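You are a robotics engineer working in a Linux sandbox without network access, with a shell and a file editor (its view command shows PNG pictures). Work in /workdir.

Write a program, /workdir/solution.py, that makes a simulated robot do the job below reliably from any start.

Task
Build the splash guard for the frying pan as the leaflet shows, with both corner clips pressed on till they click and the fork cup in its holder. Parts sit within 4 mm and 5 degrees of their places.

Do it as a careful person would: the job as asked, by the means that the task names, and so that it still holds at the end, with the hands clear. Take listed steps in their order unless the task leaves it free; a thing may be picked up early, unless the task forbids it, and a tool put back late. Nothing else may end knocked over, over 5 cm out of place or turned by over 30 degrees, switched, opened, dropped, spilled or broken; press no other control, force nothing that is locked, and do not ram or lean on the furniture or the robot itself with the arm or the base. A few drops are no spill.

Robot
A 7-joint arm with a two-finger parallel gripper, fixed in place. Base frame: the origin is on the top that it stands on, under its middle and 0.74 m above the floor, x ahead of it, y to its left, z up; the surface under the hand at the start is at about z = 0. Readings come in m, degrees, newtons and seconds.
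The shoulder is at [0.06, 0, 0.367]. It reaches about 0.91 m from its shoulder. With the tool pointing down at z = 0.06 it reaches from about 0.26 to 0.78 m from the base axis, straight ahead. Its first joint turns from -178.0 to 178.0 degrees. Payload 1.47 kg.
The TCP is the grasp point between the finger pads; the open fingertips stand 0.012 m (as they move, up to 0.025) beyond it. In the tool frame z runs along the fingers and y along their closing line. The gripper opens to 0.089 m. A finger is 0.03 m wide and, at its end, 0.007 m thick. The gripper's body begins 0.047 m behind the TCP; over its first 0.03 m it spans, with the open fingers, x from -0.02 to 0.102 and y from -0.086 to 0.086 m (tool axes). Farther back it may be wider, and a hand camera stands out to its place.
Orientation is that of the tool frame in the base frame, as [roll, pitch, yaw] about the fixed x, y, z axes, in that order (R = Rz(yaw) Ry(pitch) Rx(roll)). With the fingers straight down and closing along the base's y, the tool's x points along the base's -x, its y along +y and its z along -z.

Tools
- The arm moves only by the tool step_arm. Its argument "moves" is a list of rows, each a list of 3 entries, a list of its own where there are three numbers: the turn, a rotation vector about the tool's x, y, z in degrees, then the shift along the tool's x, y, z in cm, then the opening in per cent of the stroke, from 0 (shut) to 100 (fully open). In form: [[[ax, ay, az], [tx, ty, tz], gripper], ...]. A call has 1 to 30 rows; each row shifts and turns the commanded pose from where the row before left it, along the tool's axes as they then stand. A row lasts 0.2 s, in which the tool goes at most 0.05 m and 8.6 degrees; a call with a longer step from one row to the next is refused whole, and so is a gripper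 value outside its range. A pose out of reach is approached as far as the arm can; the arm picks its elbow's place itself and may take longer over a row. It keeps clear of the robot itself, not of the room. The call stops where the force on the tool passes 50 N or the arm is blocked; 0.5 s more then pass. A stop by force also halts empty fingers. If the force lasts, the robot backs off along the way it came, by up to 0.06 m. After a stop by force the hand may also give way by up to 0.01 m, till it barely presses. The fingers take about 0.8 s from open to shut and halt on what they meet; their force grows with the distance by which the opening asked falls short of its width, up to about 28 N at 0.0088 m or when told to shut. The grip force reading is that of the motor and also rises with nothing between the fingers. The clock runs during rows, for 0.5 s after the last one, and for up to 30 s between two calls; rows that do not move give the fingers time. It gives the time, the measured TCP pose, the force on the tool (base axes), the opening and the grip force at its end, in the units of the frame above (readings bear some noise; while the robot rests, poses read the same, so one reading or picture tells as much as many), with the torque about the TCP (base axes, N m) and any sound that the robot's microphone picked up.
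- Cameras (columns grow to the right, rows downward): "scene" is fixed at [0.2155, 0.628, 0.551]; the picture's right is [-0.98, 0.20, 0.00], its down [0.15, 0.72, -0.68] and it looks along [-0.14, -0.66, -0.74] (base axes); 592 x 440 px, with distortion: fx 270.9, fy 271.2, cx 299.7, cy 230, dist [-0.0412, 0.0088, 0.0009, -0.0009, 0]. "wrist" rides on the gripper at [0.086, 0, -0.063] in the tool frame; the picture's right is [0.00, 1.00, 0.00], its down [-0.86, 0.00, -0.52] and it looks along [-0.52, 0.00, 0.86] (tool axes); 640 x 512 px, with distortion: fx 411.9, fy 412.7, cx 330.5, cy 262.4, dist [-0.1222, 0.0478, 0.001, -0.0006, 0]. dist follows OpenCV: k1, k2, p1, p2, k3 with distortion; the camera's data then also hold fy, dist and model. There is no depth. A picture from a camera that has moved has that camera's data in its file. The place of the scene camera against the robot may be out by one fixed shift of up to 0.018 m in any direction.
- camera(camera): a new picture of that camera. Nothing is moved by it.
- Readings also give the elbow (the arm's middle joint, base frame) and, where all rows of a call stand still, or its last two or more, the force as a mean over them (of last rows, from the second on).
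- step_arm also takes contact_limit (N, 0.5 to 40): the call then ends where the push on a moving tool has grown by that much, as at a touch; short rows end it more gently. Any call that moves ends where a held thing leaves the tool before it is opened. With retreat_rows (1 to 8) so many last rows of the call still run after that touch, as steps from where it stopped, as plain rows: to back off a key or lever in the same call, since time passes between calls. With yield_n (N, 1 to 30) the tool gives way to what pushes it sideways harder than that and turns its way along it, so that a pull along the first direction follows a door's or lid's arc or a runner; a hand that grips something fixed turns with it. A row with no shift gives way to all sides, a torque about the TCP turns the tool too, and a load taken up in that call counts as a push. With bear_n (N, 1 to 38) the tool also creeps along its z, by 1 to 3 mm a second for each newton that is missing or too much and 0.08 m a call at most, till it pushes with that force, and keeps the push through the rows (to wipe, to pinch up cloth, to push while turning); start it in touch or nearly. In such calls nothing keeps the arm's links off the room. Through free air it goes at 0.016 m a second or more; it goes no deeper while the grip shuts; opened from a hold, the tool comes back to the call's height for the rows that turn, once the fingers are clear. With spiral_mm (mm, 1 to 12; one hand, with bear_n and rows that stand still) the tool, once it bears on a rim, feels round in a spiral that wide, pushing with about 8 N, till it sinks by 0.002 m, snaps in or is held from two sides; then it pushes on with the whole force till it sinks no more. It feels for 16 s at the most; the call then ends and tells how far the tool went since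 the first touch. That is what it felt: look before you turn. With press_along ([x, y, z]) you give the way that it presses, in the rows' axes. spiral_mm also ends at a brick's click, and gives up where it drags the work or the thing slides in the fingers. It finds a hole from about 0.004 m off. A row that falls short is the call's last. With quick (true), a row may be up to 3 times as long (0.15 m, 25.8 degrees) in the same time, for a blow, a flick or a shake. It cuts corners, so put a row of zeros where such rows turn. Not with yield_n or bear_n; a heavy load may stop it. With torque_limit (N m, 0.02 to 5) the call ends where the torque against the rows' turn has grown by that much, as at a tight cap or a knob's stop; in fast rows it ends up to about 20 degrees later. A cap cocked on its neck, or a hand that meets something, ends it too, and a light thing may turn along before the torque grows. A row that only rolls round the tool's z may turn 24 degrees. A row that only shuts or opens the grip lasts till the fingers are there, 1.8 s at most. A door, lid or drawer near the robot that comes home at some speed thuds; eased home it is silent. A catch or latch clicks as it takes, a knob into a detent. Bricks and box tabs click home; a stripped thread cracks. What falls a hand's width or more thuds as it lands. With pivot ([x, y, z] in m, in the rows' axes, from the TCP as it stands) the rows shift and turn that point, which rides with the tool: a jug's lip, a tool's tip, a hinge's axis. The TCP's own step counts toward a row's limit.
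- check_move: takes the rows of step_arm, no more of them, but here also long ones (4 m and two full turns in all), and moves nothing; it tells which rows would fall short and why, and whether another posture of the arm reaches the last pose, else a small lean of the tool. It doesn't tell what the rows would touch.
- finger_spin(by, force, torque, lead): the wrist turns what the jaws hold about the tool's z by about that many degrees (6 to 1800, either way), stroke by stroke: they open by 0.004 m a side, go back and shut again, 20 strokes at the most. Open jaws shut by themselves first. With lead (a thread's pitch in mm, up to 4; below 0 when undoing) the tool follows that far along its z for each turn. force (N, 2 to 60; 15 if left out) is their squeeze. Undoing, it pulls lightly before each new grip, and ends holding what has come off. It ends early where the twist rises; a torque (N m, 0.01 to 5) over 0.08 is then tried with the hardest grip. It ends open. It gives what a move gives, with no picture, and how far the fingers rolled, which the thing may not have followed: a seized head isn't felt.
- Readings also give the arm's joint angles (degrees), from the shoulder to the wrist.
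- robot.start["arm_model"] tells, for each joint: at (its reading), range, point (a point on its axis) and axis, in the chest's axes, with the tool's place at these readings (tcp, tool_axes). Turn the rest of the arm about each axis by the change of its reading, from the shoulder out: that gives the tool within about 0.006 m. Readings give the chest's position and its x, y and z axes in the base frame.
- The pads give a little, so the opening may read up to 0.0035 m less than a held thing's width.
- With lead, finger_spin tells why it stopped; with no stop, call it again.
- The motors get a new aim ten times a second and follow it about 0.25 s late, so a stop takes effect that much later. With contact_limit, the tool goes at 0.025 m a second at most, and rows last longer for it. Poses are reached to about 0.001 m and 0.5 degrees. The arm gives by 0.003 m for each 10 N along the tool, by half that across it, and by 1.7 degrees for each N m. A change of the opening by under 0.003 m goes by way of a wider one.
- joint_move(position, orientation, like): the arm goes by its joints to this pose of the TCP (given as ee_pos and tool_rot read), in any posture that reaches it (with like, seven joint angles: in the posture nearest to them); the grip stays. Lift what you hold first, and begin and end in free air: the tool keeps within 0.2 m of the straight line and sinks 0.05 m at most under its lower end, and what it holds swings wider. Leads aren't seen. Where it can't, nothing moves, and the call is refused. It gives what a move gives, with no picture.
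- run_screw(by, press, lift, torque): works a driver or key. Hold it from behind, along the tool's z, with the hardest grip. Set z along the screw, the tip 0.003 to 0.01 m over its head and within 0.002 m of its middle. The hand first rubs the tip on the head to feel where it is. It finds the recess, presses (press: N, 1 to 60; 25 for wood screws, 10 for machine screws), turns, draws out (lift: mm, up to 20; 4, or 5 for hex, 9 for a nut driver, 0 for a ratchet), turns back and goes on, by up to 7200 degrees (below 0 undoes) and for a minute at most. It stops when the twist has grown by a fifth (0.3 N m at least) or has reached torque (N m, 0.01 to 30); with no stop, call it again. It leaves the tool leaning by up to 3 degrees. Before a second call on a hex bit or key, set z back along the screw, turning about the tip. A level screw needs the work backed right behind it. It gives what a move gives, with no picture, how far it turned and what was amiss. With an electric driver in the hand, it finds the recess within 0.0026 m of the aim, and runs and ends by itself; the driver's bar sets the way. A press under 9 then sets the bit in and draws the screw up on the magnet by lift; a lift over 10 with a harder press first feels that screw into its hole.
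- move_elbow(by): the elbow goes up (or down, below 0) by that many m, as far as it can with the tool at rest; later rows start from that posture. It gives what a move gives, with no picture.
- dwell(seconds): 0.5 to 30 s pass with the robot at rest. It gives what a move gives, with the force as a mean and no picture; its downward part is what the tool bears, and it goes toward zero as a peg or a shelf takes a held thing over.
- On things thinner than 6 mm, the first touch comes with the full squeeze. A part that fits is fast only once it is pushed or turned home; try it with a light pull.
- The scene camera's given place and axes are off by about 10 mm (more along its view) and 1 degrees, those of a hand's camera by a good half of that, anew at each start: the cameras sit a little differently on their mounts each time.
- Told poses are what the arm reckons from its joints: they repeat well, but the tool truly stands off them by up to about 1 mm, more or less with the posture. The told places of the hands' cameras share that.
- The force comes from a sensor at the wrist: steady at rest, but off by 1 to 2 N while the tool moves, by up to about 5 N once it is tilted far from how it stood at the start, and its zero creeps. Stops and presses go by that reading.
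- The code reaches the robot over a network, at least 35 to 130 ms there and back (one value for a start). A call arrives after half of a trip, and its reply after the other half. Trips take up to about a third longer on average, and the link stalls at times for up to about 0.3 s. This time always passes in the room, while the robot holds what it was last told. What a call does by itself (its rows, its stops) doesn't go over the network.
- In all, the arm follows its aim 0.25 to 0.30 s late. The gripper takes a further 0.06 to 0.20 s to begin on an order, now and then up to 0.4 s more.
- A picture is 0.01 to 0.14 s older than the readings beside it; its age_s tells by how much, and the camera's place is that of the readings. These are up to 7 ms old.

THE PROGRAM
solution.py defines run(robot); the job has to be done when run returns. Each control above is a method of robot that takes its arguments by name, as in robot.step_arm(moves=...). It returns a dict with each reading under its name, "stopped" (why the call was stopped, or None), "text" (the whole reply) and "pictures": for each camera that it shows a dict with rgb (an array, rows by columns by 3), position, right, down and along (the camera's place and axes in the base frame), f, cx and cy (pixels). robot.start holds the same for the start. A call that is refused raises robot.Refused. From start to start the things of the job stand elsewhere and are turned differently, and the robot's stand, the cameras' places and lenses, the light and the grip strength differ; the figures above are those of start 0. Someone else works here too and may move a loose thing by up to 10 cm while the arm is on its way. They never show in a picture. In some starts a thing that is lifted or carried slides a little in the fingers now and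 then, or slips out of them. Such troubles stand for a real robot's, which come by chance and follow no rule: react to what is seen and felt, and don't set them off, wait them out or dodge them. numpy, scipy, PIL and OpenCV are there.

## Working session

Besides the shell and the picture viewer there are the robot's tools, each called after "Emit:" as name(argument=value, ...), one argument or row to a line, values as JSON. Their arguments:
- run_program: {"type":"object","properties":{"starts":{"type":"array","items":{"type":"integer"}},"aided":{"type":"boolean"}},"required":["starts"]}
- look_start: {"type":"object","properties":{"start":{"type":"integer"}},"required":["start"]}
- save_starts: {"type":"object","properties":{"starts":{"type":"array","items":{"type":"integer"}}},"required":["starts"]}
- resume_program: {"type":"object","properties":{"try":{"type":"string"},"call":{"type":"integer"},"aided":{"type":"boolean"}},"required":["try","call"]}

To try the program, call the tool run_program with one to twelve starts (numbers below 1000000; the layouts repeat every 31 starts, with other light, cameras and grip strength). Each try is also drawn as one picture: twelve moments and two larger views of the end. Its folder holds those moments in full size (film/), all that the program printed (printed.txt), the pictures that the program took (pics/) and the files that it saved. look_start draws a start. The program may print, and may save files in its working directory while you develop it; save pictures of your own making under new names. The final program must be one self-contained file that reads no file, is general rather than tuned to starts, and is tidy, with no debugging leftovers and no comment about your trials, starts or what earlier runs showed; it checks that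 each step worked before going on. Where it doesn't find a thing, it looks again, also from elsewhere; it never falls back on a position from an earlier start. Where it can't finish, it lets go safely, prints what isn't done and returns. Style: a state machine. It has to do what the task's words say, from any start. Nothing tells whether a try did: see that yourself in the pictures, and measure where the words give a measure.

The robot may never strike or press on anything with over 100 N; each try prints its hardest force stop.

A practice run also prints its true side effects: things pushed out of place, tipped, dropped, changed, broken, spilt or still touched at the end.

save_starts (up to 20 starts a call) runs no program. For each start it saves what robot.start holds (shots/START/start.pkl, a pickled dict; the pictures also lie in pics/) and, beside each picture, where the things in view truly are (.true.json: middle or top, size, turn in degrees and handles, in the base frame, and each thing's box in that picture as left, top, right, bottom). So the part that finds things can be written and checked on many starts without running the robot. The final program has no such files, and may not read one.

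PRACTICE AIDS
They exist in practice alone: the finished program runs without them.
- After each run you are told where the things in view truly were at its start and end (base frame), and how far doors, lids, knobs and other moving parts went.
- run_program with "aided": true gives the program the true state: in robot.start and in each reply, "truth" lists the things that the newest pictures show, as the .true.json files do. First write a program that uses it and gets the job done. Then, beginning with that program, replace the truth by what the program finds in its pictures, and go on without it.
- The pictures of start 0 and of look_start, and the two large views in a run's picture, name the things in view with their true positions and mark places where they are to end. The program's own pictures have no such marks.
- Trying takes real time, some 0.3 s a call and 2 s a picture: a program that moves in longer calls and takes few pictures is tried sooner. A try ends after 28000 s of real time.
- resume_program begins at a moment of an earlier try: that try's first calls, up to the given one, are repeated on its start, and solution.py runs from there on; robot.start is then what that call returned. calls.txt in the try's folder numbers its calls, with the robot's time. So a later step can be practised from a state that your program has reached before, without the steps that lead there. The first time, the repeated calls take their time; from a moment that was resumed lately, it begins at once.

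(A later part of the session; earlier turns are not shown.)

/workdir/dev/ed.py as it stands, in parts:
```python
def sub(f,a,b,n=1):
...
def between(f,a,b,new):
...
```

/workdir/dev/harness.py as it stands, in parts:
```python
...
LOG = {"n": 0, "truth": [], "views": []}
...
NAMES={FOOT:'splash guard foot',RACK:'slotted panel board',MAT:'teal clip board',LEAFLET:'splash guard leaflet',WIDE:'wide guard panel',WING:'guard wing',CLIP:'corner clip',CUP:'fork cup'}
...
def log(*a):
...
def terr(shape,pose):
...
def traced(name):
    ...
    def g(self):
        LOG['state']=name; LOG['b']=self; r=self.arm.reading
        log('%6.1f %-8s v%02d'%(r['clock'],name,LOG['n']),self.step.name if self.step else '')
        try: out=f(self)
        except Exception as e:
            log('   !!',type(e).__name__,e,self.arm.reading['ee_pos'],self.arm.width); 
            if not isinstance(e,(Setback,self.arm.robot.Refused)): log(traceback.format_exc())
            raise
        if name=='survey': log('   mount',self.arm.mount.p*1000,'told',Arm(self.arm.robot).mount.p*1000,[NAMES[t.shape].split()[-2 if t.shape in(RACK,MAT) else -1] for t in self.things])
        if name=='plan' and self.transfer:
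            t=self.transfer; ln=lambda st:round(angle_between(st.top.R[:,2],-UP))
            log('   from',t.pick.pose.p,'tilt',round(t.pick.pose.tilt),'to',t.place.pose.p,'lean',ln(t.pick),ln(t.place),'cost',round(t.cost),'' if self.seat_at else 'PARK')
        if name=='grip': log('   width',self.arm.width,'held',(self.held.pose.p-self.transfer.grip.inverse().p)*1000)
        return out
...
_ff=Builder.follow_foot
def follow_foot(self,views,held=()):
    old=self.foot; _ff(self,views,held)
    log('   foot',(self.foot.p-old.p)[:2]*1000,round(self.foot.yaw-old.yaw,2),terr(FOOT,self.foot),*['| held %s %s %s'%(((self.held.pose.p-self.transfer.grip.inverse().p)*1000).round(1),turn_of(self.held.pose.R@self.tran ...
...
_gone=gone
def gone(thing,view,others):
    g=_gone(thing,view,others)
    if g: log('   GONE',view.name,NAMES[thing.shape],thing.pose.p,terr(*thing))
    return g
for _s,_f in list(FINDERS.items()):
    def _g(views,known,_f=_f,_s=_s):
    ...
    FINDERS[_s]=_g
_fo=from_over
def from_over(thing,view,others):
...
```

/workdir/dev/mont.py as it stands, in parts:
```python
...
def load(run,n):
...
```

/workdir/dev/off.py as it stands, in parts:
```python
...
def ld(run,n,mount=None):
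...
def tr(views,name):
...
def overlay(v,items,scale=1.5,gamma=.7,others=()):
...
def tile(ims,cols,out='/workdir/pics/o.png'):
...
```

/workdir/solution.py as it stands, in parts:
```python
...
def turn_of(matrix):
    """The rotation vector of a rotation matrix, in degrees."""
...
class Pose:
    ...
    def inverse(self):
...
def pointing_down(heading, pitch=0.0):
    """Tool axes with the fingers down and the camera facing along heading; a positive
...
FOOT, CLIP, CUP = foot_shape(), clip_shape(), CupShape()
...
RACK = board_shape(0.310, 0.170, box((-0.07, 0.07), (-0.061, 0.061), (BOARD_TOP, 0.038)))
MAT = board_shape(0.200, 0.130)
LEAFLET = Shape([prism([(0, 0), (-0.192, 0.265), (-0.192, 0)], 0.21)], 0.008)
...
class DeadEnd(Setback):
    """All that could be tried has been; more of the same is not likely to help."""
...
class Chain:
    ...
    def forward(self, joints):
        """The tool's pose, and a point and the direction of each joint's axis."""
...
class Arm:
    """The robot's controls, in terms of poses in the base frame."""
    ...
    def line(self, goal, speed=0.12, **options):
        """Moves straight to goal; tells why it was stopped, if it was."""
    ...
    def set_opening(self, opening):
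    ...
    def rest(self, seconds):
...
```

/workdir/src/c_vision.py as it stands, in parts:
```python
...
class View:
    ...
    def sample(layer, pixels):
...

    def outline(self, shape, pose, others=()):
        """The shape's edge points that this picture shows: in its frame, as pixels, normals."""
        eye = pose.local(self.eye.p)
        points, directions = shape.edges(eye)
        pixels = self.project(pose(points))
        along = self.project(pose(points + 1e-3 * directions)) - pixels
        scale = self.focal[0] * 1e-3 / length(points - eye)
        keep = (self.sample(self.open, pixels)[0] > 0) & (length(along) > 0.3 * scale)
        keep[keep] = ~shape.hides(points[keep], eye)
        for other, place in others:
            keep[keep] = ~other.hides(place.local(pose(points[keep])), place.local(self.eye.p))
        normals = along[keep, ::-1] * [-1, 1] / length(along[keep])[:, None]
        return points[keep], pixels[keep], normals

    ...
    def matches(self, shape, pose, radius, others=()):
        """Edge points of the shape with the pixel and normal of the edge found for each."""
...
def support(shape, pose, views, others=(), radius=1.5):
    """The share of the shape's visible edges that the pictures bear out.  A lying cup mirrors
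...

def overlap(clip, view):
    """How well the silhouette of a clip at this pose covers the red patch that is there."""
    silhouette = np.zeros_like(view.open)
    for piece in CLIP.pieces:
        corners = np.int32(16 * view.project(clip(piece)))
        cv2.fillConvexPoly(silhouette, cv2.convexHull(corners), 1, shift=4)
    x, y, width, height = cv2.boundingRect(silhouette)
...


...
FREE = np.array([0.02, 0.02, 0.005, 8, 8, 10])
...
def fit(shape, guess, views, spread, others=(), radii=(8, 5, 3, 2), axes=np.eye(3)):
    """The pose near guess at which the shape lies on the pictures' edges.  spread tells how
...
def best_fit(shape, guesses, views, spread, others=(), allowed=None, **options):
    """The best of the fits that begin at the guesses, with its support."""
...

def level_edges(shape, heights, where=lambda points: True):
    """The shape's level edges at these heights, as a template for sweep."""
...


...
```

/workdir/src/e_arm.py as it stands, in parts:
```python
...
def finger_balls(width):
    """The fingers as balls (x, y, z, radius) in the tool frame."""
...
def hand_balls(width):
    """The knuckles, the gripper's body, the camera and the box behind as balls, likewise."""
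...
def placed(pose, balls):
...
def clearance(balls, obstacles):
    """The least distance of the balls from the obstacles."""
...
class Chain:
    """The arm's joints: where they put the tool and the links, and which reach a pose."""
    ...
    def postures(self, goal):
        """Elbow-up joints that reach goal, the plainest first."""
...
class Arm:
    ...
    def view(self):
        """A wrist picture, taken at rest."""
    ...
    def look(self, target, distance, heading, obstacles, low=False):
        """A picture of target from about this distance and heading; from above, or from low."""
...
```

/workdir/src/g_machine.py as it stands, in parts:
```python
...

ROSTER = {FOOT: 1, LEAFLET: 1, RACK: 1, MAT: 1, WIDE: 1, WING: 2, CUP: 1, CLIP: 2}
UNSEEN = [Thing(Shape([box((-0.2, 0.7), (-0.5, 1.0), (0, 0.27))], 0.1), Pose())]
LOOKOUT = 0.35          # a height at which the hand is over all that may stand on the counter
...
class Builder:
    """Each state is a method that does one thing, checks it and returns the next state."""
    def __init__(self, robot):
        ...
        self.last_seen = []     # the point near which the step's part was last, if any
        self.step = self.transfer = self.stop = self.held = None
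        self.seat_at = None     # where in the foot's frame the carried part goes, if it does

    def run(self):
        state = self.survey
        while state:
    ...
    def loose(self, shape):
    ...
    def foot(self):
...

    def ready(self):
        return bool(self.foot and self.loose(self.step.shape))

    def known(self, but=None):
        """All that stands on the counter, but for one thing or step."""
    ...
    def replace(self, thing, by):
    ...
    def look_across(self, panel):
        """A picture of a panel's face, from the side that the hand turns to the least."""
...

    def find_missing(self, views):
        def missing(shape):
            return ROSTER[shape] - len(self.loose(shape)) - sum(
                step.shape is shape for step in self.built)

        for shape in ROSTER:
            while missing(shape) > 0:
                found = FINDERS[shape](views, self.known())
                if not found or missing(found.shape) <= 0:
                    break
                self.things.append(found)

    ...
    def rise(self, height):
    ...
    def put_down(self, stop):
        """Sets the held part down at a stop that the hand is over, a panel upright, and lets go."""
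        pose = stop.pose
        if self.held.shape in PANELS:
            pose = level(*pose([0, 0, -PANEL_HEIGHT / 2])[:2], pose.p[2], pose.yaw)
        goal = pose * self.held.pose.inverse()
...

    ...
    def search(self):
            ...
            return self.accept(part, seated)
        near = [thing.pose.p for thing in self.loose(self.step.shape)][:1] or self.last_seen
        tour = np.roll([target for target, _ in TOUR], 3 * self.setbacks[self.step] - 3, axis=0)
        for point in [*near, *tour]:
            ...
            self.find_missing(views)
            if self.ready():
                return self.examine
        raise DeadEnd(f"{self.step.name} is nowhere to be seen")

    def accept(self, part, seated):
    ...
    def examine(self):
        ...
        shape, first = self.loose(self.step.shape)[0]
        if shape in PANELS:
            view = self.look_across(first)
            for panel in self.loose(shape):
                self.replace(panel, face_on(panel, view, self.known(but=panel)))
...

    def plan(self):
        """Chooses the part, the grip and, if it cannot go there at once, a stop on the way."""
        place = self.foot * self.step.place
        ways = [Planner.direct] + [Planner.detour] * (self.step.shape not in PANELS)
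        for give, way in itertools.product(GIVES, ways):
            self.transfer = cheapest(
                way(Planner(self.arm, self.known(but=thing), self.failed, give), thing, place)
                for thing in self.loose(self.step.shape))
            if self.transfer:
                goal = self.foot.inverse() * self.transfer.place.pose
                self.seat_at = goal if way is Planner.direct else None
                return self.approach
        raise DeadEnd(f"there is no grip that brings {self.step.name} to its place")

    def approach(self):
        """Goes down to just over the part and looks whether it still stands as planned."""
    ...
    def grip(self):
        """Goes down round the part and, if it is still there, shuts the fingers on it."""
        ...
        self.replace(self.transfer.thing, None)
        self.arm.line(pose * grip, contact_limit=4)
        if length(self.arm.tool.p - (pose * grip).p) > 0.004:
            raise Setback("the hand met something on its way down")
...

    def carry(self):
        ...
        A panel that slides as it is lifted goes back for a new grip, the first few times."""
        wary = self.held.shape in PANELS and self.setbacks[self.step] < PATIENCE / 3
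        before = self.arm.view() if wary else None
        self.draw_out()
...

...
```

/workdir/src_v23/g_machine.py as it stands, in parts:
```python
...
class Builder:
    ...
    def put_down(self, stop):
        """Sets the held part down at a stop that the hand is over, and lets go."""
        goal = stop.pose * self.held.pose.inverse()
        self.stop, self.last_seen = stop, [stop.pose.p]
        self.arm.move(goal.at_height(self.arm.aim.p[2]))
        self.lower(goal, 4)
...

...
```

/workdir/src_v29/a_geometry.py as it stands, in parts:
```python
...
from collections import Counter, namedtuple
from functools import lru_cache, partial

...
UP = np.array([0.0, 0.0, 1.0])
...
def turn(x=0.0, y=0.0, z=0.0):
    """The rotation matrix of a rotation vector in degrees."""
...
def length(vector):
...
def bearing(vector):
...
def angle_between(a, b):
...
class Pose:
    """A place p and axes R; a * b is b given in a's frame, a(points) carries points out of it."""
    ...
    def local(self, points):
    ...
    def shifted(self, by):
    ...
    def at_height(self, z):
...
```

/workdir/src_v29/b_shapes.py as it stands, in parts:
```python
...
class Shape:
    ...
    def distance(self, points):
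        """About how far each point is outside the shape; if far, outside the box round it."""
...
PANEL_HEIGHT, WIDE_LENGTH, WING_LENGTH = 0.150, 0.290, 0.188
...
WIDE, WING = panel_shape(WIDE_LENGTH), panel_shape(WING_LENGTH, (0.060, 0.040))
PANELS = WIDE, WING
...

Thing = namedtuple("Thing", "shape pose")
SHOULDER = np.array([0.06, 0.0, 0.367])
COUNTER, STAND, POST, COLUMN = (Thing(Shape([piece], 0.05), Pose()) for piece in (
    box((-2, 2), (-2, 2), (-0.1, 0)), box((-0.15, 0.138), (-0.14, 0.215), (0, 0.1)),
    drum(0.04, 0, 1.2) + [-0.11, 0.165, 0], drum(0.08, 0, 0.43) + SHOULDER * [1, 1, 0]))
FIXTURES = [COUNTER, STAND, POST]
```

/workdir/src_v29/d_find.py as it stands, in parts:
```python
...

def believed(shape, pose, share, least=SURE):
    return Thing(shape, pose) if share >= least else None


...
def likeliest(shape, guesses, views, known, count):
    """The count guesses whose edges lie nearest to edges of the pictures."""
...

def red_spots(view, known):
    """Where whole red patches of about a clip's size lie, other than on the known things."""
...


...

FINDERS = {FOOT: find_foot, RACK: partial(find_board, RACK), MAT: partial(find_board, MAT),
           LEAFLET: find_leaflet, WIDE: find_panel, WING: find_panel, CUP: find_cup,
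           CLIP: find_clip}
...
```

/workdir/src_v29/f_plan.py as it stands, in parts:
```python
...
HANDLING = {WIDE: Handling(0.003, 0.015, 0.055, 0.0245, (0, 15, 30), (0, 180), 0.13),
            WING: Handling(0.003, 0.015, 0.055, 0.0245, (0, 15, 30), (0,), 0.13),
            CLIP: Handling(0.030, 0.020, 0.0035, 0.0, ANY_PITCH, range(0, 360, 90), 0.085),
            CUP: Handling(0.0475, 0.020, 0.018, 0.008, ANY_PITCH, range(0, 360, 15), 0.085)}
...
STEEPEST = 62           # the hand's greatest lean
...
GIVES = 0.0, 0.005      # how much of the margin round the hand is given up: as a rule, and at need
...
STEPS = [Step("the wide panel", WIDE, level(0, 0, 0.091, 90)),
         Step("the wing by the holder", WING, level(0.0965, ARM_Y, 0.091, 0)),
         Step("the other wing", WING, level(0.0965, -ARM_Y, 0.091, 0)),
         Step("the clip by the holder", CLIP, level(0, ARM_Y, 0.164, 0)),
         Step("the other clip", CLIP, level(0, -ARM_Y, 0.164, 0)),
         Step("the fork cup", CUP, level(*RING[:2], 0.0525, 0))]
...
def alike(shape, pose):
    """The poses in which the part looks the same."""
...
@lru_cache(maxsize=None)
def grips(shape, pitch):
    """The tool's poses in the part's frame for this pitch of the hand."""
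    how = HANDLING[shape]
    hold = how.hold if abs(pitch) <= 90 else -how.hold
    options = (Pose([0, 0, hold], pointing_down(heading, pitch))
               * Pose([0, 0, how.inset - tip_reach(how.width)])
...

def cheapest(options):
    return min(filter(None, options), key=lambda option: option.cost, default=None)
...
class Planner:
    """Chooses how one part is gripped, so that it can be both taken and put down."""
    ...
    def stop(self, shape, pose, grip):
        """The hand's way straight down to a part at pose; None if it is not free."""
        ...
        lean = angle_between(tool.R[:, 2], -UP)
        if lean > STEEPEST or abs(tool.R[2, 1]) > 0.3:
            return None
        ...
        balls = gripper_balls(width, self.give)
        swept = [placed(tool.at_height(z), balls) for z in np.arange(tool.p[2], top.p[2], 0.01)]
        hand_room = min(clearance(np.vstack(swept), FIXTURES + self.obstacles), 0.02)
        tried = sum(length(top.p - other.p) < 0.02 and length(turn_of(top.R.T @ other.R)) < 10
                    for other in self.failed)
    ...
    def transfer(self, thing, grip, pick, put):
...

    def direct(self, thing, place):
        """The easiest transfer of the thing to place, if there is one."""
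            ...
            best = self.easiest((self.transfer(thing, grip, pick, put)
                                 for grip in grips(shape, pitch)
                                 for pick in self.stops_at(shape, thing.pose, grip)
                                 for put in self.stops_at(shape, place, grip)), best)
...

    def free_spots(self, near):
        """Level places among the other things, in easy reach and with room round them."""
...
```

```bash
cd /workdir && cp -r src src_v30 && cat > dev/fallen.py <<'E'
def straight_edges(view):
    """The long straight edges of a picture, each as the rays through its two ends."""
    shades = cv2.normalize(view.grey, None, 0, 255, cv2.NORM_MINMAX, cv2.CV_8U)
    ends = cv2.createLineSegmentDetector().detect(shades)[0].reshape(-1, 2, 2)
    ends = ends[(length(ends[:, 1] - ends[:, 0]) > 50)
                & (view.sample(view.open, ends.mean(1))[0] > 0)]
    return view.rays(ends)


def high_edges(views):
    """The ends of the straight edges, at about the height of a panel's top, that an edge
    in one picture and an edge in another may both show."""
    edges = [straight_edges(view) for view in views]
    for (eye, rays), (other, planes) in itertools.permutations(zip((view.eye.p for view in views), edges), 2):
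        normals = np.cross(planes[:, 0], planes[:, 1])
        depths = normals @ (other - eye) / (rays @ normals.T)
        ends = (eye + rays[:, :, None] * depths[..., None]).transpose(0, 2, 1, 3)
        way = ends[:, :, 1] - ends[:, :, 0]
        middle = ends.mean(2) - other
        within = (np.cross(planes[:, 0], middle) * np.cross(middle, planes[:, 1])).sum(-1) > 0
        yield from ends[within & (np.abs(ends[..., 2] - 0.135) < 0.07).all(-1) & (np.abs(length(way) - 0.19) < 0.115)
                        & (np.abs(way[..., 2]) < 0.3 * length(way))]


def find_fallen(shape, views, known):
    top = shape.corners[shape.corners[:, 2] > 0.07]
    corners = [np.array([x, 0, PANEL_HEIGHT / 2]) for x in (top[:, 0].min(), top[:, 0].max())]
    guesses = []; n = 0
    for ends in high_edges(views):
        if min(other.distance(pose.local(ends)).max() for other, pose in known + [STAND]) < 0.006: continue
        n += 1
        for start, end in (ends, ends[::-1]):
            way = end - start
            R = turn(z=bearing(way)) @ turn(y=angle_between(way, UP) - 90)
            if length(way) < length(corners[1] - corners[0]) + 0.01:
                poses = [Pose(at, R @ turn(x=lean)) * Pose(-corner) for lean in range(-63, 64, 6)
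                         for at, corner in zip((start, end), corners)]
                guesses += [pose for pose in poses if -0.008 < pose(shape.corners)[:, 2].min() < 0.02]
    t=time.time()
    guesses2 = likeliest(shape, guesses, views, known, 8)
    pose, share = best_fit(shape, guesses2, views, FREE, known)
    print('  lines', n, 'guesses', len(guesses), 'time %.1f' % (time.time()-t), 'share %.2f' % share, end=' ')
    return believed(shape, pose, share, .3)
E
cat > dev/tmp.py <<'E'
exec(open('/workdir/dev/ed.py').read())
between('c_vision.py','    def point_at(','    @staticmethod','''    def rays(self, pixels):
        """The directions in which these pixels look."""
        xy = cv2.undistortPoints(((pixels - self.centre) / self.focal).reshape(-1, 2),
                                 np.eye(3), self.dist).reshape(pixels.shape)
        return np.insert(xy, 2, 1, axis=-1) @ self.eye.R.T

    def point_at(self, pixel, z):
        """Where the ray through a pixel meets the plane at height z."""
        ray = self.rays(pixel)
        return self.eye.p + ray * (z - self.eye.p[2]) / min(ray[2], -1e-3)

''')
E
python3 dev/tmp.py; cat > dev/t21.py <<'E'
exec(open('/workdir/dev/off.py').read())
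exec(open('/workdir/dev/fallen.py').read())
ims=[]
for run,shape,sets in (('029_start288',WING,[(38,42),(40,44),(44,48)]),('029_start289',WIDE,[(12,16),(14,18),(20,24)])):
    for a,b in sets:
        vs=[ld(run,'v%02d'%i) for i in range(a,b)]
        t=find_fallen(shape,vs,vs[-1].known)
        T=[x for x in tr(vs,'guard wing' if shape is WING else 'wide guard panel') if x['tilt']>8]
        print(run,a,t and (t.pose.p,round(t.pose.tilt)),T and (T[0]['centre'],T[0]['tilt']))
        if t: ims+=[overlay(v,[t],.75,others=v.known) for v in vs]
tile(ims,4)
E
python3 dev/t21.py; grep -n "!!" runs/014_start26/log.txt | head -3; python3 - <<'E'
import pickle,glob
for f in sorted(glob.glob('/workdir/runs/014_start26/v*.pkl'))[-12:]:
    print(f[-7:],[(t['centre'],t['tilt']) for t in pickle.load(open(f,'rb'))['truth'] if t['name']=='guard wing'])
E
```

```text
  lines 228 guesses 2854 time 29.9 share 0.98 029_start288 38 (array([0.29, 0.1 , 0.07]), 22) ([0.295, 0.096, 0.07], 22)
  lines 44 guesses 544 time 4.1 share 0.94 029_start288 40 (array([0.23, 0.23, 0.08]), 3) ([0.295, 0.096, 0.07], 22)
  lines 85 guesses 748 time 5.4 share 0.93 029_start288 44 (array([-0.03,  0.43,  0.07]), 40) ([0.295, 0.096, 0.07], 22)
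  lines 245 guesses 5416 time 55.8 share 0.91 029_start289 12 (array([ 0.33, -0.02,  0.1 ]), 29) ([0.328, -0.023, 0.096], 29)
  lines 218 guesses 4148 time 44.3 share 0.93 029_start289 14 (array([ 0.33, -0.02,  0.1 ]), 29) ([0.328, -0.023, 0.096], 29)
  lines 41 guesses 840 time 5.9 share 0.99 029_start289 20 (array([-0.1 ,  0.46,  0.07]), 46) ([0.328, -0.023, 0.096], 29)
27:   !! Mishap the wing by the holder has slipped out of the fingers [0.3939, 0.0249, 0.3356] 0.0
36:   !! Setback there is no grip that brings the wing by the holder to its place [0.3942, 0.0305, 0.3601] 0.0889
44:   !! Setback there is no grip that brings the wing by the holder to its place [0.3951, 0.0304, 0.3605] 0.0889
v37.pkl [([0.386, -0.03, 0.083], 2), ([0.394, 0.018, 0.083], 3)]
v38.pkl [([0.386, -0.03, 0.083], 2), ([0.394, 0.018, 0.083], 3)]
v39.pkl [([0.386, -0.03, 0.083], 2), ([0.394, 0.018, 0.083], 3)]
v40.pkl [([0.386, -0.03, 0.083], 2), ([0.394, 0.018, 0.083], 3)]
v41.pkl [([0.386, -0.03, 0.083], 2), ([0.394, 0.018, 0.083], 3)]
v42.pkl [([0.386, -0.03, 0.083], 2), ([0.394, 0.018, 0.083], 3)]
v43.pkl [([0.386, -0.03, 0.083], 2), ([0.394, 0.018, 0.083], 3)]
v44.pkl [([0.386, -0.03, 0.083], 2), ([0.394, 0.018, 0.083], 3)]
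v45.pkl [([0.386, -0.03, 0.083], 2), ([0.394, 0.018, 0.083], 3)]
v46.pkl [([0.386, -0.03, 0.083], 2), ([0.394, 0.018, 0.083], 3)]
v47.pkl [([0.386, -0.03, 0.083], 2), ([0.394, 0.018, 0.083], 3)]
v48.pkl [([0.386, -0.03, 0.083], 2), ([0.394, 0.018, 0.083], 3)]
```

View /workdir/pics/o.png

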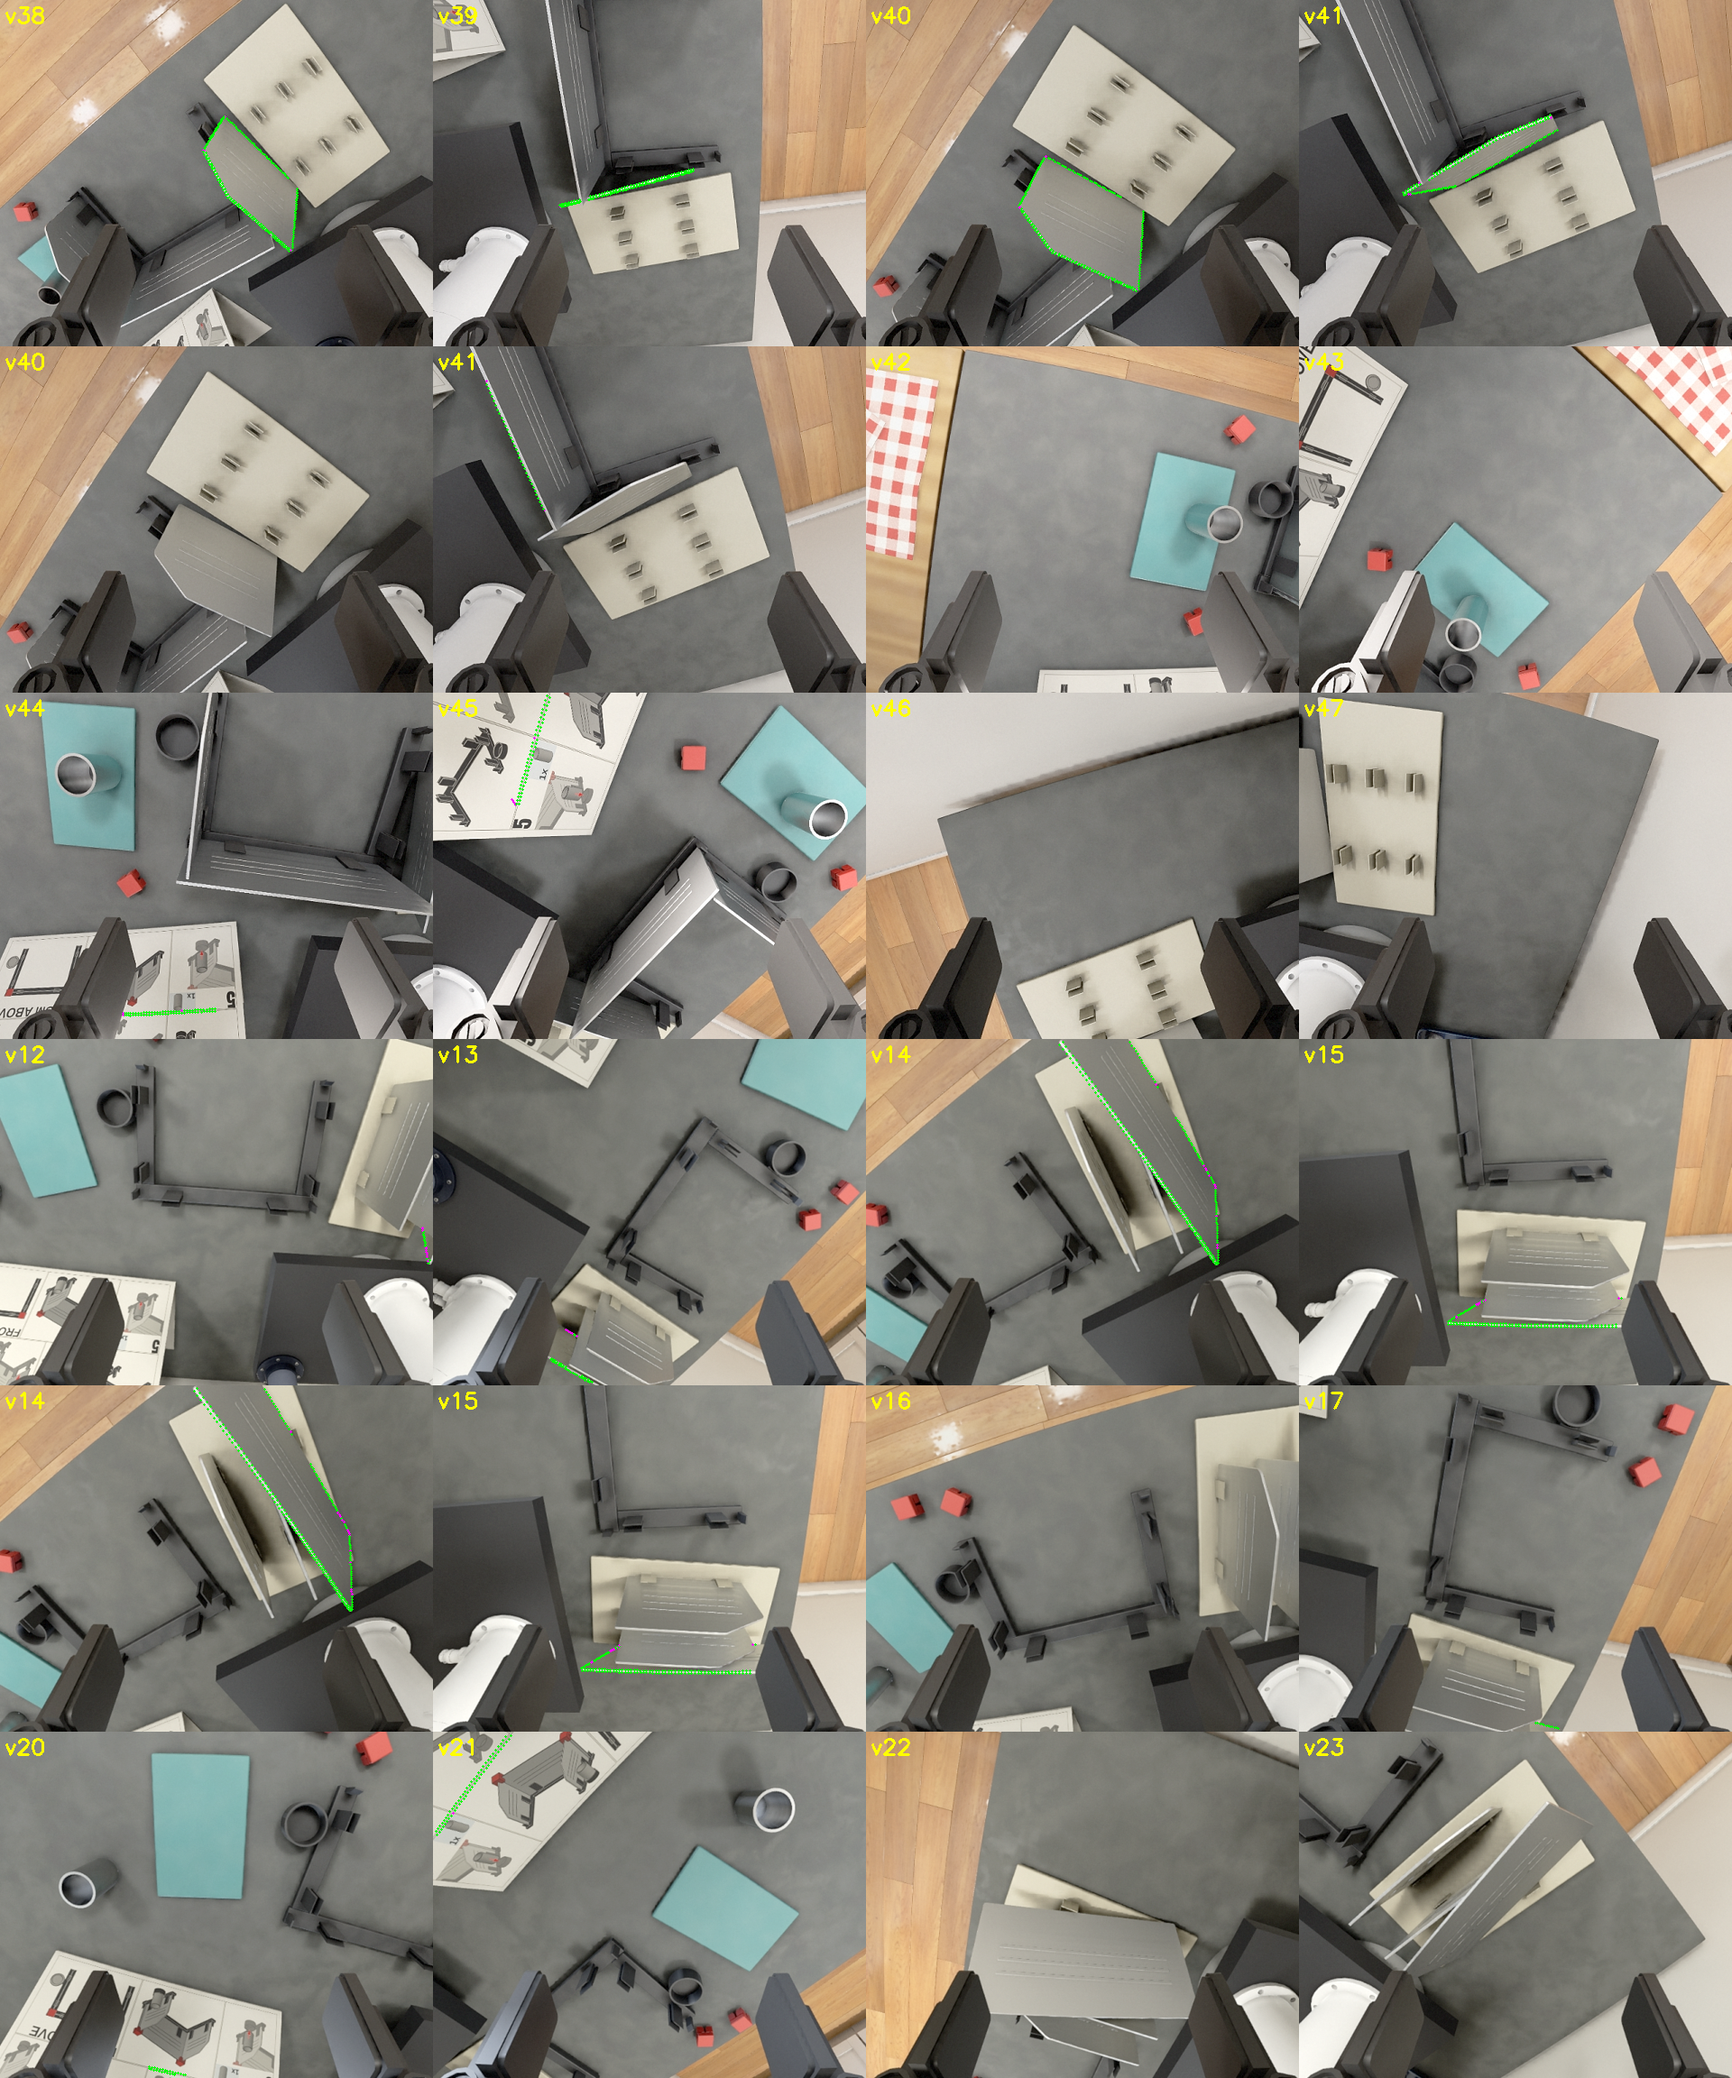

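```bash
cd /workdir && cat > dev/fallen.py <<'E'
def straight_edges(view):
    """The long straight edges of a picture, each as the rays through its two ends."""
    shades = cv2.normalize(view.grey, None, 0, 255, cv2.NORM_MINMAX, cv2.CV_8U)
    ends = cv2.createLineSegmentDetector().detect(shades)[0].reshape(-1, 2, 2)
    return view.rays(ends[(length(ends[:, 1] - ends[:, 0]) > 50)
                          & (view.sample(view.open, ends.mean(1))[0] > 0)])


def high_edges(view, other):
    """The ends of the fairly level edges at about a panel's height that both pictures may show."""
    rays, (left, right) = straight_edges(view), straight_edges(other).transpose(1, 0, 2)
    normals = np.cross(left, right)
    depths = normals @ (other.eye.p - view.eye.p) / (rays @ normals.T)
    ends = view.eye.p + rays[:, None] * depths.transpose(0, 2, 1)[..., None]
    way, middle = ends[:, :, 1] - ends[:, :, 0], ends.mean(2) - other.eye.p
    ends = ends[((np.cross(left, middle) * np.cross(middle, right)).sum(-1) > 0)
                & (np.abs(ends[..., 2] - 0.135) < 0.07).all(-1)
                & (length(way) > 0.07) & (np.abs(way[..., 2]) < 0.3 * length(way))]
    return ends[np.unique(np.round(ends / 0.01), return_index=True, axis=0)[1]]


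def covered(shape, pose, views, others=(), radius=1.5):
    """The share of all the shape's edges, seen or hidden, that some picture bears out."""
    found = np.vstack([view.matches(shape, pose, radius, others)[0] for view in views])
    return len(np.unique(found, axis=0)) / len(shape.points)


def hung_from(shape, ends):
    """The poses in which a panel has this for a part of its top edge and stands on something."""
    along = shape.corners[shape.corners[:, 2] > 0.07, 0]
    for start, end in (ends, ends[::-1]) if length(ends[1] - ends[0]) < np.ptp(along) + 0.01 else ():
        R = turn(z=bearing(end - start)) @ turn(y=angle_between(end - start, UP) - 90)
        for lean, (at, x) in itertools.product(range(-60, 61, 5),
                                               ((start, along.min()), (end, along.max()))):
            pose = Pose(at, R @ turn(x=lean)) * Pose([-x, 0, -PANEL_HEIGHT / 2])
            if -0.008 < pose(shape.corners)[:, 2].min() < 0.02:
                yield pose


def find_fallen(shape, views, known):
    """A panel that has come down outside the slots and leans on something."""
    t=time.time()
    guesses = [(covered(shape, pose, pair, radius=3), pose)
               for pair in itertools.permutations(views, 2) for ends in high_edges(*pair)
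               if all(other.distance(place.local(ends)).max() > 0.006 for other, place in known)
               for pose in hung_from(shape, ends)]
    poses = [fit(shape, pose, views, FREE, known)
             for _, pose in sorted(guesses, key=lambda guess: -guess[0])[:10]]
    poses = [pose for pose in poses if support(shape, pose, views, known) > 0.7]
    best = max(poses, key=lambda pose: covered(shape, pose, views, known), default=None)
    print('  guesses', len(guesses), 'time %.1f' % (time.time()-t), best and 'share %.2f cov %.2f' % (support(shape,best,views,known),covered(shape,best,views,known)), end=' ')
    return best and believed(shape, best, covered(shape, best, views, known), 0.3)
E
cat > dev/t21.py <<'E'
exec(open('/workdir/dev/off.py').read())
exec(open('/workdir/dev/fallen.py').read())
ims=[]
for run,shape,sets in (('029_start288',WING,range(38,58,2)),('029_start289',WIDE,range(12,34,2))):
    for a in sets:
        vs=[ld(run,'v%02d'%i) for i in range(a,a+4)]
        t=find_fallen(shape,vs,vs[-1].known)
        T=[x for x in tr(vs,'guard wing' if shape is WING else 'wide guard panel') if x['tilt']>8]
        print(run,a,t and ((t.pose.p*1000).round(),round(t.pose.tilt)),T and (T[0]['centre'],T[0]['tilt']))
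E
python3 dev/t21.py
```

```text
  guesses 3740 time 9.9 share 0.98 cov 0.74 029_start288 38 (array([295.,  95.,  70.]), 22) ([0.295, 0.096, 0.07], 22)
  guesses 781 time 2.4 share 0.75 cov 0.30 029_start288 40 (array([235., 256.,  67.]), 24) ([0.295, 0.096, 0.07], 22)
  guesses 1014 time 3.0 share 0.71 cov 0.36 029_start288 42 (array([241., 284.,  73.]), 7) ([0.295, 0.096, 0.07], 22)
  guesses 864 time 2.6 share 0.71 cov 0.36 029_start288 44 (array([241., 284.,  73.]), 7) ([0.295, 0.096, 0.07], 22)
  guesses 611 time 2.0 None 029_start288 46 None ([0.295, 0.096, 0.07], 22)
  guesses 3071 time 7.2 None 029_start288 48 None ([0.295, 0.096, 0.07], 22)
  guesses 4077 time 9.7 share 0.85 cov 0.30 029_start288 50 None ([0.295, 0.096, 0.07], 22)
  guesses 1299 time 3.7 share 0.99 cov 0.72 029_start288 52 (array([295.,  95.,  71.]), 21) ([0.295, 0.096, 0.07], 22)
  guesses 690 time 2.6 share 0.99 cov 0.72 029_start288 54 (array([295.,  95.,  71.]), 21) ([0.295, 0.096, 0.07], 22)
  guesses 1703 time 4.8 share 0.95 cov 0.83 029_start288 56 (array([295.,  95.,  71.]), 22) ([0.295, 0.096, 0.07], 22)
  guesses 6696 time 18.8 share 0.79 cov 0.42 029_start289 12 (array([338., -12.,  94.]), 22) ([0.328, -0.023, 0.096], 29)
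  guesses 4998 time 13.1 share 0.76 cov 0.42 029_start289 14 (array([337., -12.,  94.]), 22) ([0.328, -0.023, 0.096], 29)
  guesses 424 time 1.7 None 029_start289 16 None ([0.328, -0.023, 0.096], 29)
  guesses 536 time 2.2 None 029_start289 18 None ([0.328, -0.023, 0.096], 29)
  guesses 988 time 3.0 share 0.95 cov 0.66 029_start289 20 (array([328., -23.,  97.]), 29) ([0.328, -0.023, 0.096], 29)
  guesses 2676 time 7.5 share 0.95 cov 0.66 029_start289 22 (array([328., -23.,  97.]), 29) ([0.328, -0.023, 0.096], 29)
  guesses 4134 time 10.7 share 0.94 cov 0.67 029_start289 24 (array([328., -23.,  97.]), 29) ([0.328, -0.023, 0.096], 29)
  guesses 848 time 2.9 None 029_start289 26 None ([0.328, -0.023, 0.096], 29)
  guesses 386 time 1.8 None 029_start289 28 None ([0.328, -0.023, 0.096], 29)
  guesses 274 time 1.6 None 029_start289 30 None ([0.328, -0.023, 0.096], 29)
  guesses 108 time 1.0 None 029_start289 32 None ([0.328, -0.023, 0.096], 29)
```

```bash
cd /workdir && cat > dev/tmp.py <<'E'
exec(open('/workdir/dev/ed.py').read())
sub('c_vision.py','''def overlap(clip, view):''','''def covered(shape, pose, views, others=(), radius=1.5):
    """The share of all the shape's edges, seen or hidden, that some picture bears out."""
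    found = np.vstack([view.matches(shape, pose, radius, others)[0] for view in views])
    return len(np.unique(found, axis=0)) / len(shape.points)


def overlap(clip, view):''')
sub('c_vision.py','''def level_edges(shape''','''def high_edges(view, other):
    """The ends of the fairly level edges at about a panel's height that both pictures may show."""
    rays, (left, right) = view.straight_edges, other.straight_edges.transpose(1, 0, 2)
    normals = np.cross(left, right)
    depths = normals @ (other.eye.p - view.eye.p) / (rays @ normals.T)
    ends = view.eye.p + rays[:, None] * depths.transpose(0, 2, 1)[..., None]
    way, middle = ends[:, :, 1] - ends[:, :, 0], ends.mean(2) - other.eye.p
    ends = ends[((np.cross(left, middle) * np.cross(middle, right)).sum(-1) > 0)
                & (np.abs(ends[..., 2] - 0.135) < 0.07).all(-1)
                & (length(way) > 0.07) & (np.abs(way[..., 2]) < 0.3 * length(way))]
    return ends[np.unique(np.round(ends / 0.01), return_index=True, axis=0)[1]]


def level_edges(shape''')
sub('c_vision.py','''    def outline(self, shape''','''    @cached_property
    def straight_edges(self):
        """The picture's long straight edges, each as the rays through its two ends."""
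        shades = cv2.normalize(self.grey, None, 0, 255, cv2.NORM_MINMAX, cv2.CV_8U)
        ends = cv2.createLineSegmentDetector().detect(shades)[0].reshape(-1, 2, 2)
        return self.rays(ends[(length(ends[:, 1] - ends[:, 0]) > 50)
                              & (self.sample(self.open, ends.mean(1))[0] > 0)])

    def outline(self, shape''')
sub('a_geometry.py','from functools import lru_cache, partial','from functools import cached_property, lru_cache, partial')
sub('d_find.py','''def red_spots(''','''def hung_from(shape, start, end):
    """The poses in which a panel stands on something, with a piece of its top edge from
    start to end."""
    along = shape.corners[shape.corners[:, 2] > 0.07, 0]
    R = turn(z=bearing(end - start)) @ turn(y=angle_between(end - start, UP) - 90)
    poses = (Pose(corner, R @ turn(x=lean)) * Pose([-x, 0, -PANEL_HEIGHT / 2])
             for corner, x in ((start, along.min()), (end, along.max()))
             for lean in range(-60, 61, 5) if length(end - start) < np.ptp(along) + 0.01)
    return [pose for pose in poses if -0.008 < pose(shape.corners)[:, 2].min() < 0.02]


def find_fallen(shape, views, known):
    """A panel that has come down outside the slots and leans on something."""
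    guesses = [(covered(shape, pose, pair, radius=3), pose)
               for pair in itertools.permutations(views, 2) for ends in high_edges(*pair)
               if all(other.distance(place.local(ends)).max() > 0.006 for other, place in known)
               for pose in hung_from(shape, *ends) + hung_from(shape, *ends[::-1])]
    poses = [fit(shape, pose, views, FREE, known)
             for _, pose in sorted(guesses, key=lambda guess: -guess[0])[:12]]
    best = max((pose for pose in poses if support(shape, pose, views, known) > 0.75),
               key=lambda pose: covered(shape, pose, views, known), default=None)
    return best and believed(shape, best, covered(shape, best, views, known), 0.5)


def red_spots(''')
sub('b_shapes.py','''Thing = namedtuple("Thing", "shape pose")
''','''Thing = namedtuple("Thing", "shape pose")
''')
sub('f_plan.py','''def cheapest(options):''','''def way_out(shape, pose):
    """How the fingers draw off the part before they can rise: along a panel that leans."""
    return pose.R[:, 2] * (0.05 if shape in PANELS and pose.tilt > 6 else 0)


def cheapest(options):''')
sub('f_plan.py','''        if lean > STEEPEST or abs(tool.R[2, 1]) > 0.3:''','''        if lean > STEEPEST or abs(tool.R[2, 1]) > 0.3 and shape not in PANELS:''')
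sub('f_plan.py','''        swept = [placed(tool.at_height(z), balls) for z in np.arange(tool.p[2], top.p[2], 0.01)]
''','''        swept = [placed(tool.at_height(z), balls) for z in np.arange(tool.p[2], top.p[2], 0.01)]
        swept += [placed(tool.shifted(share * way_out(shape, pose)), balls) for share in (0.5, 1)]
''')
E
python3 dev/tmp.py; cat > dev/t22.py <<'E'
exec(open('/workdir/dev/off.py').read())
class A: pass
st=pickle.load(open('/workdir/shots/287/start.pkl','rb'))
for run,shape,a,step in (('029_start288',WING,38,2),('029_start289',WIDE,22,0)):
    vs=[ld(run,'v%02d'%i) for i in range(a,a+4)]
    K=ld(run,'v%02d'%(a if step else 14)).known
    t=find_fallen(shape,vs,K)
    arm=A(); arm.chain=Chain(st); arm.joints=np.array([40,-10,0,120,0,60,40.])
    for give in GIVES:
        tr_=Planner(arm,K,[],give).direct(t,vs[0].foot*STEPS[step].place)
        print(run,give,tr_ and (tr_.cost,tr_.pick.joints))
    for pitch in (0,15):
      for g in grips(shape,pitch):
        for same in alike(shape,t.pose):
            tool=same*g
            print(pitch,[round(clearance(placed(tool*Pose([x,0,-d]),finger_balls(.018)-[0,0,0,.003]),K)*1000) for d in (0,.015) for x in (-.04,-.02,0,.02,.04)],[round(clearance(placed(tool*Pose([x,0,-d]),hand_balls(.018)),K+FIXTURES)*1000) for d in (0,.015) for x in (-.04,0,.04)], len(list(arm.chain.postures(tool))))
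E
python3 dev/t22.py
```

```text
029_start288 0.0 (np.float64(26.98444183574523), array([ 43.15, -34.93,  -0.26, 145.77, -18.35,  81.71,  37.56]))
029_start288 0.005 (np.float64(23.80821706000486), array([ 43.15, -34.93,  -0.26, 145.77, -18.35,  81.71,  37.56]))
0 [42, 33, 32, 12, -7, 53, 47, 31, 11, -8] [-9, 13, -19, 5, 20, -14] 5
0 [-7, 12, 32, 33, 42, -8, 11, 31, 47, 53] [-19, 18, 31, -14, 20, 41] 5
15 [34, 31, 31, 14, -4, 46, 44, 36, 17, -2] [6, 14, -5, 19, 25, -2] 5
15 [-7, 12, 30, 37, 50, -5, 7, 25, 44, 59] [-17, -1, 15, -17, 2, 27] 5
029_start289 0.0 None
029_start289 0.005 None
0 [-1, -2, -5, -5, -8, 4, 0, -1, -4, -4] [7, 2, -6, 10, 12, 1] 5
0 [-8, -5, -5, -2, -1, -4, -4, -1, 0, 4] [-6, 2, 7, 1, 12, 10] 5
15 [-2, -3, -5, -5, -4, 1, -1, -1, -1, -2] [0, 3, 0, 7, 11, 12] 5
15 [-8, -7, -5, -1, 2, -8, -4, -2, 1, 7] [-12, 0, 8, -7, 8, 14] 5
```

```bash
cd /workdir && cat > dev/tmp.py <<'E'
exec(open('/workdir/dev/ed.py').read())
between('d_find.py','FINDERS = {','def gone(','''# What is looked for, how many of it there are, and the ways to find it.
ROSTER = {FOOT: (1, [find_foot]), LEAFLET: (1, [find_leaflet]),
          RACK: (1, [partial(find_board, RACK)]), MAT: (1, [partial(find_board, MAT)]),
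          WIDE: (1, [find_panel, partial(find_fallen, WIDE)]),
          WING: (2, [find_panel, partial(find_fallen, WING)]),
          CUP: (1, [find_cup]), CLIP: (2, [find_clip])}


''')
sub('d_find.py','''def believed(''','''def fallen(shape, pose):
    """Whether this is a panel that leans more than a slot would let it."""
    return shape in PANELS and pose.tilt > 6


def believed(''')
sub('f_plan.py','''    """How the fingers draw off the part before they can rise: along a panel that leans."""
    return pose.R[:, 2] * (0.05 if shape in PANELS and pose.tilt > 6 else 0)''','''    """How the fingers must draw off a part before they can rise: along a fallen panel."""
    return pose.R[:, 2] * (0.05 if fallen(shape, pose) else 0)''')
sub('f_plan.py','''def grips(shape, pitch):
    """The tool's poses in the part's frame for this pitch of the hand."""
    how = HANDLING[shape]
    hold = how.hold if abs(pitch) <= 90 else -how.hold
    options = (Pose([0, 0, hold], pointing_down(heading, pitch))''','''def grips(shape, pitch, aside, higher):
    """The tool's poses in the part's frame for this pitch of the hand and shift of the hold."""
    how = HANDLING[shape]
    hold = how.hold if abs(pitch) <= 90 else -how.hold
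    options = (Pose([aside, 0, hold + higher], pointing_down(heading, pitch))''')
sub('f_plan.py','''    def direct(self, thing, place):''','''    def direct(self, thing, place, aside=0.0, higher=0.0):''')
sub('f_plan.py','for grip in grips(shape, pitch)\n','for grip in grips(shape, pitch, aside, higher)\n')
sub('f_plan.py','''    def free_spots(''','''    def off_centre(self, thing, place):
        """A transfer of a panel by another part of its top edge, as near its middle as will do."""
        options = (self.direct(thing, place, share * thing.shape.corners[:, 0].max(), higher)
                   for share in (0, -0.25, 0.25, -0.5, 0.5, -0.75, 0.75) for higher in (0, 0.016))
        return next(filter(None, options), None)

    def free_spots(''')
sub('g_machine.py','''ROSTER = {FOOT: 1, LEAFLET: 1, RACK: 1, MAT: 1, WIDE: 1, WING: 2, CUP: 1, CLIP: 2}
''','')
between('g_machine.py','    def find_missing(','    def follow_foot(','''    def find_missing(self, views):
        for shape, (_, finders) in ROSTER.items():
            for find in finders:
                while self.missing(shape):
                    found = find(views, self.known())
                    if not found or not self.missing(found.shape):
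                        break
                    self.things.append(found)

''')
sub('g_machine.py','''    def ready(self):''','''    def missing(self, shape):
        built = sum(step.shape is shape for step in self.built)
        return ROSTER[shape][0] > len(self.loose(shape)) + built

    def ready(self):''')
sub('g_machine.py','''        near = [thing.pose.p for thing in self.loose(self.step.shape)][:1] or self.last_seen
''','''        near = self.last_seen + [thing.pose.p for thing in self.loose(self.step.shape)][:1]
''')
sub('g_machine.py','''            if self.ready():
                return self.examine
        raise DeadEnd(f"{self.step.name} is nowhere to be seen")
''','''            if self.ready() and not self.missing(self.step.shape):
                break
        if not self.ready():
            raise DeadEnd(f"{self.step.name} is nowhere to be seen")
        return self.examine
''')
sub('g_machine.py','''        if shape in PANELS:
            view = self.look_across(first)
''','''        if shape in PANELS and not any(fallen(*panel) for panel in self.loose(shape)):
            view = self.look_across(first)
''')
between('g_machine.py','''        """Chooses the part, the grip and''','''        raise DeadEnd(f"there is no grip''','''        """Chooses the part, the grip and, if it cannot go there at once, a stop on the way.
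        A fallen panel goes first, since it may lean on the other one."""
        place, parts = self.foot * self.step.place, self.loose(self.step.shape)
        urgent = [part for part in parts if fallen(*part)]
        ways = Planner.direct, Planner.off_centre if self.step.shape in PANELS else Planner.detour
        for choice, give, way in itertools.product((urgent, parts), GIVES, ways):
            self.transfer = cheapest(
                way(Planner(self.arm, self.known(but=part), self.failed, give), part, place)
                for part in choice)
            if self.transfer:
                goal = self.foot.inverse() * self.transfer.place.pose
                self.seat_at = None if way is Planner.detour else goal
                return self.approach
''')
sub('g_machine.py','''        self.arm.line(pose * grip, contact_limit=4)
        if length''','''        mouth = (pose * grip).shifted(way_out(shape, pose))
        if not (fallen(shape, pose) and self.arm.line(mouth, contact_limit=4)):
            self.arm.line(pose * grip, contact_limit=4)
        if length''')
sub('g_machine.py','''        wary = self.held.shape in PANELS and self.setbacks[self.step] < PATIENCE / 3
''','''        wary = (self.held.shape in PANELS and not fallen(*self.transfer.thing)
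                and self.setbacks[self.step] < PATIENCE / 3)
''')
sub('g_machine.py','''        self.held = None
        self.rise(self.stop.top.p[2] if self.stop else LOOKOUT)
''','''        self.held = None
        if self.stop and fallen(self.step.shape, self.stop.pose) and self.arm.aim.p[2] < 0.2:
            self.arm.line(self.arm.aim.shifted(way_out(self.step.shape, self.stop.pose)))
        self.rise(self.stop.top.p[2] if self.stop else LOOKOUT)
''')
sub('g_machine.py','''        """Sets the held part down at a stop that the hand is over, a panel upright, and lets go."""
        pose = stop.pose
        if self.held.shape in PANELS:
''','''        """Sets the held part down at a stop that the hand is over, and lets go."""
        pose = stop.pose
        if self.held.shape in PANELS and not fallen(self.held.shape, pose):     # upright in its slot
''')
s=open('/workdir/dev/harness.py').read()
a=s.index('for _s,_f in list(FINDERS'); b=s.index('_fo=from_over')
s=s[:a]+'''for _s,(_n,_fs) in ROSTER.items():
  for _i,_f in enumerate(_fs):
    def _g(views,known,_f=_f,_s=_s,_i=_i):
        t=_f(views,known)
        if (LOG['state']!='survey' and t) or (LOG['state']=='survey' and not t): log('   find'+' FALLEN'*_i,NAMES[_s],None if not t else (NAMES[t.shape],t.pose.p,round(t.pose.tilt),round(support(*t,views,known),2),terr(*t)))
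        return t
    _fs[_i]=_g
'''+s[b:]
s=s.replace("'cost',round(t.cost),","'cost',round(t.cost),'grip',t.grip.p*1000,")
open('/workdir/dev/harness.py','w').write(s)
E
python3 dev/tmp.py && ./mk.sh && cat > dev/pdrops.py <<'E'

# ---- staged panel drops (practice only)
import random
PATIENCE = 7
_travel = Arm.travel
DROPPED = set()
def travel(self, postures, obstacles, load=None):
    b = LOG['b']
    if load and load.shape in PANELS and LOG['state'] == 'carry' and b.step not in DROPPED:
        DROPPED.add(b.step)
        rng = random.Random(repr(self.reading['ee_pos']))
        if b.step is not STEPS[0] or rng.random() < 0.6:
            goal = self.chain.forward(postures[0])[0]; way = goal.p - self.aim.p; spin = turn_of(self.aim.R.T @ goal.R)
            d = rng.uniform(0.008, 0.09); f = d / length(way)
            log('   DROP test at %.3f' % d)
            self.line(Pose(self.aim.p + f * way, self.aim.R @ turn(*spin * f)), 0.1)
            self.set_opening(0.007); self.set_opening(0); self.rest(1)
            return
    return _travel(self, postures, obstacles, load)
Arm.travel = travel
_choose = Builder.choose
def choose(self):
    if len(self.built) >= 3: return None
    return _choose(self)
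Builder.choose = choose
E
sed -i 's/Planner(arm,K,\[\],give).direct/Planner(arm,K,[],give).off_centre/; s/(tr_.cost,tr_.pick.joints)/(tr_.cost,tr_.grip.p*1000)/; /for pitch in (0,15):/,$d' dev/t22.py; python3 dev/t22.py; cat dev/pdrops.py >> solution.py; python3 -c "import solution"; python3 - <<'E'
import pickle
for n in ('v10','v11','v16','v17'): print(pickle.load(open(f'/workdir/runs/029_start280/{n}.pkl','rb'))['arm']['ft_force'])
E
```

```text
1850 solution.py
029_start288 0.0 (np.float64(26.98444183574523), array([ 0. ,  0. , 55.2]))
029_start288 0.005 (np.float64(23.80821706000486), array([ 0. ,  0. , 55.2]))
029_start289 0.0 (np.float64(58.9559474132286), array([-36.25,   0.  ,  71.2 ]))
029_start289 0.005 (np.float64(58.9559474132286), array([-36.25,   0.  ,  71.2 ]))
[0.2, 0.0, 0.4]
[-0.3, 0.2, -1.2]
[0.4, -0.1, 0.5]
[0.1, 0.1, -0.6]
```

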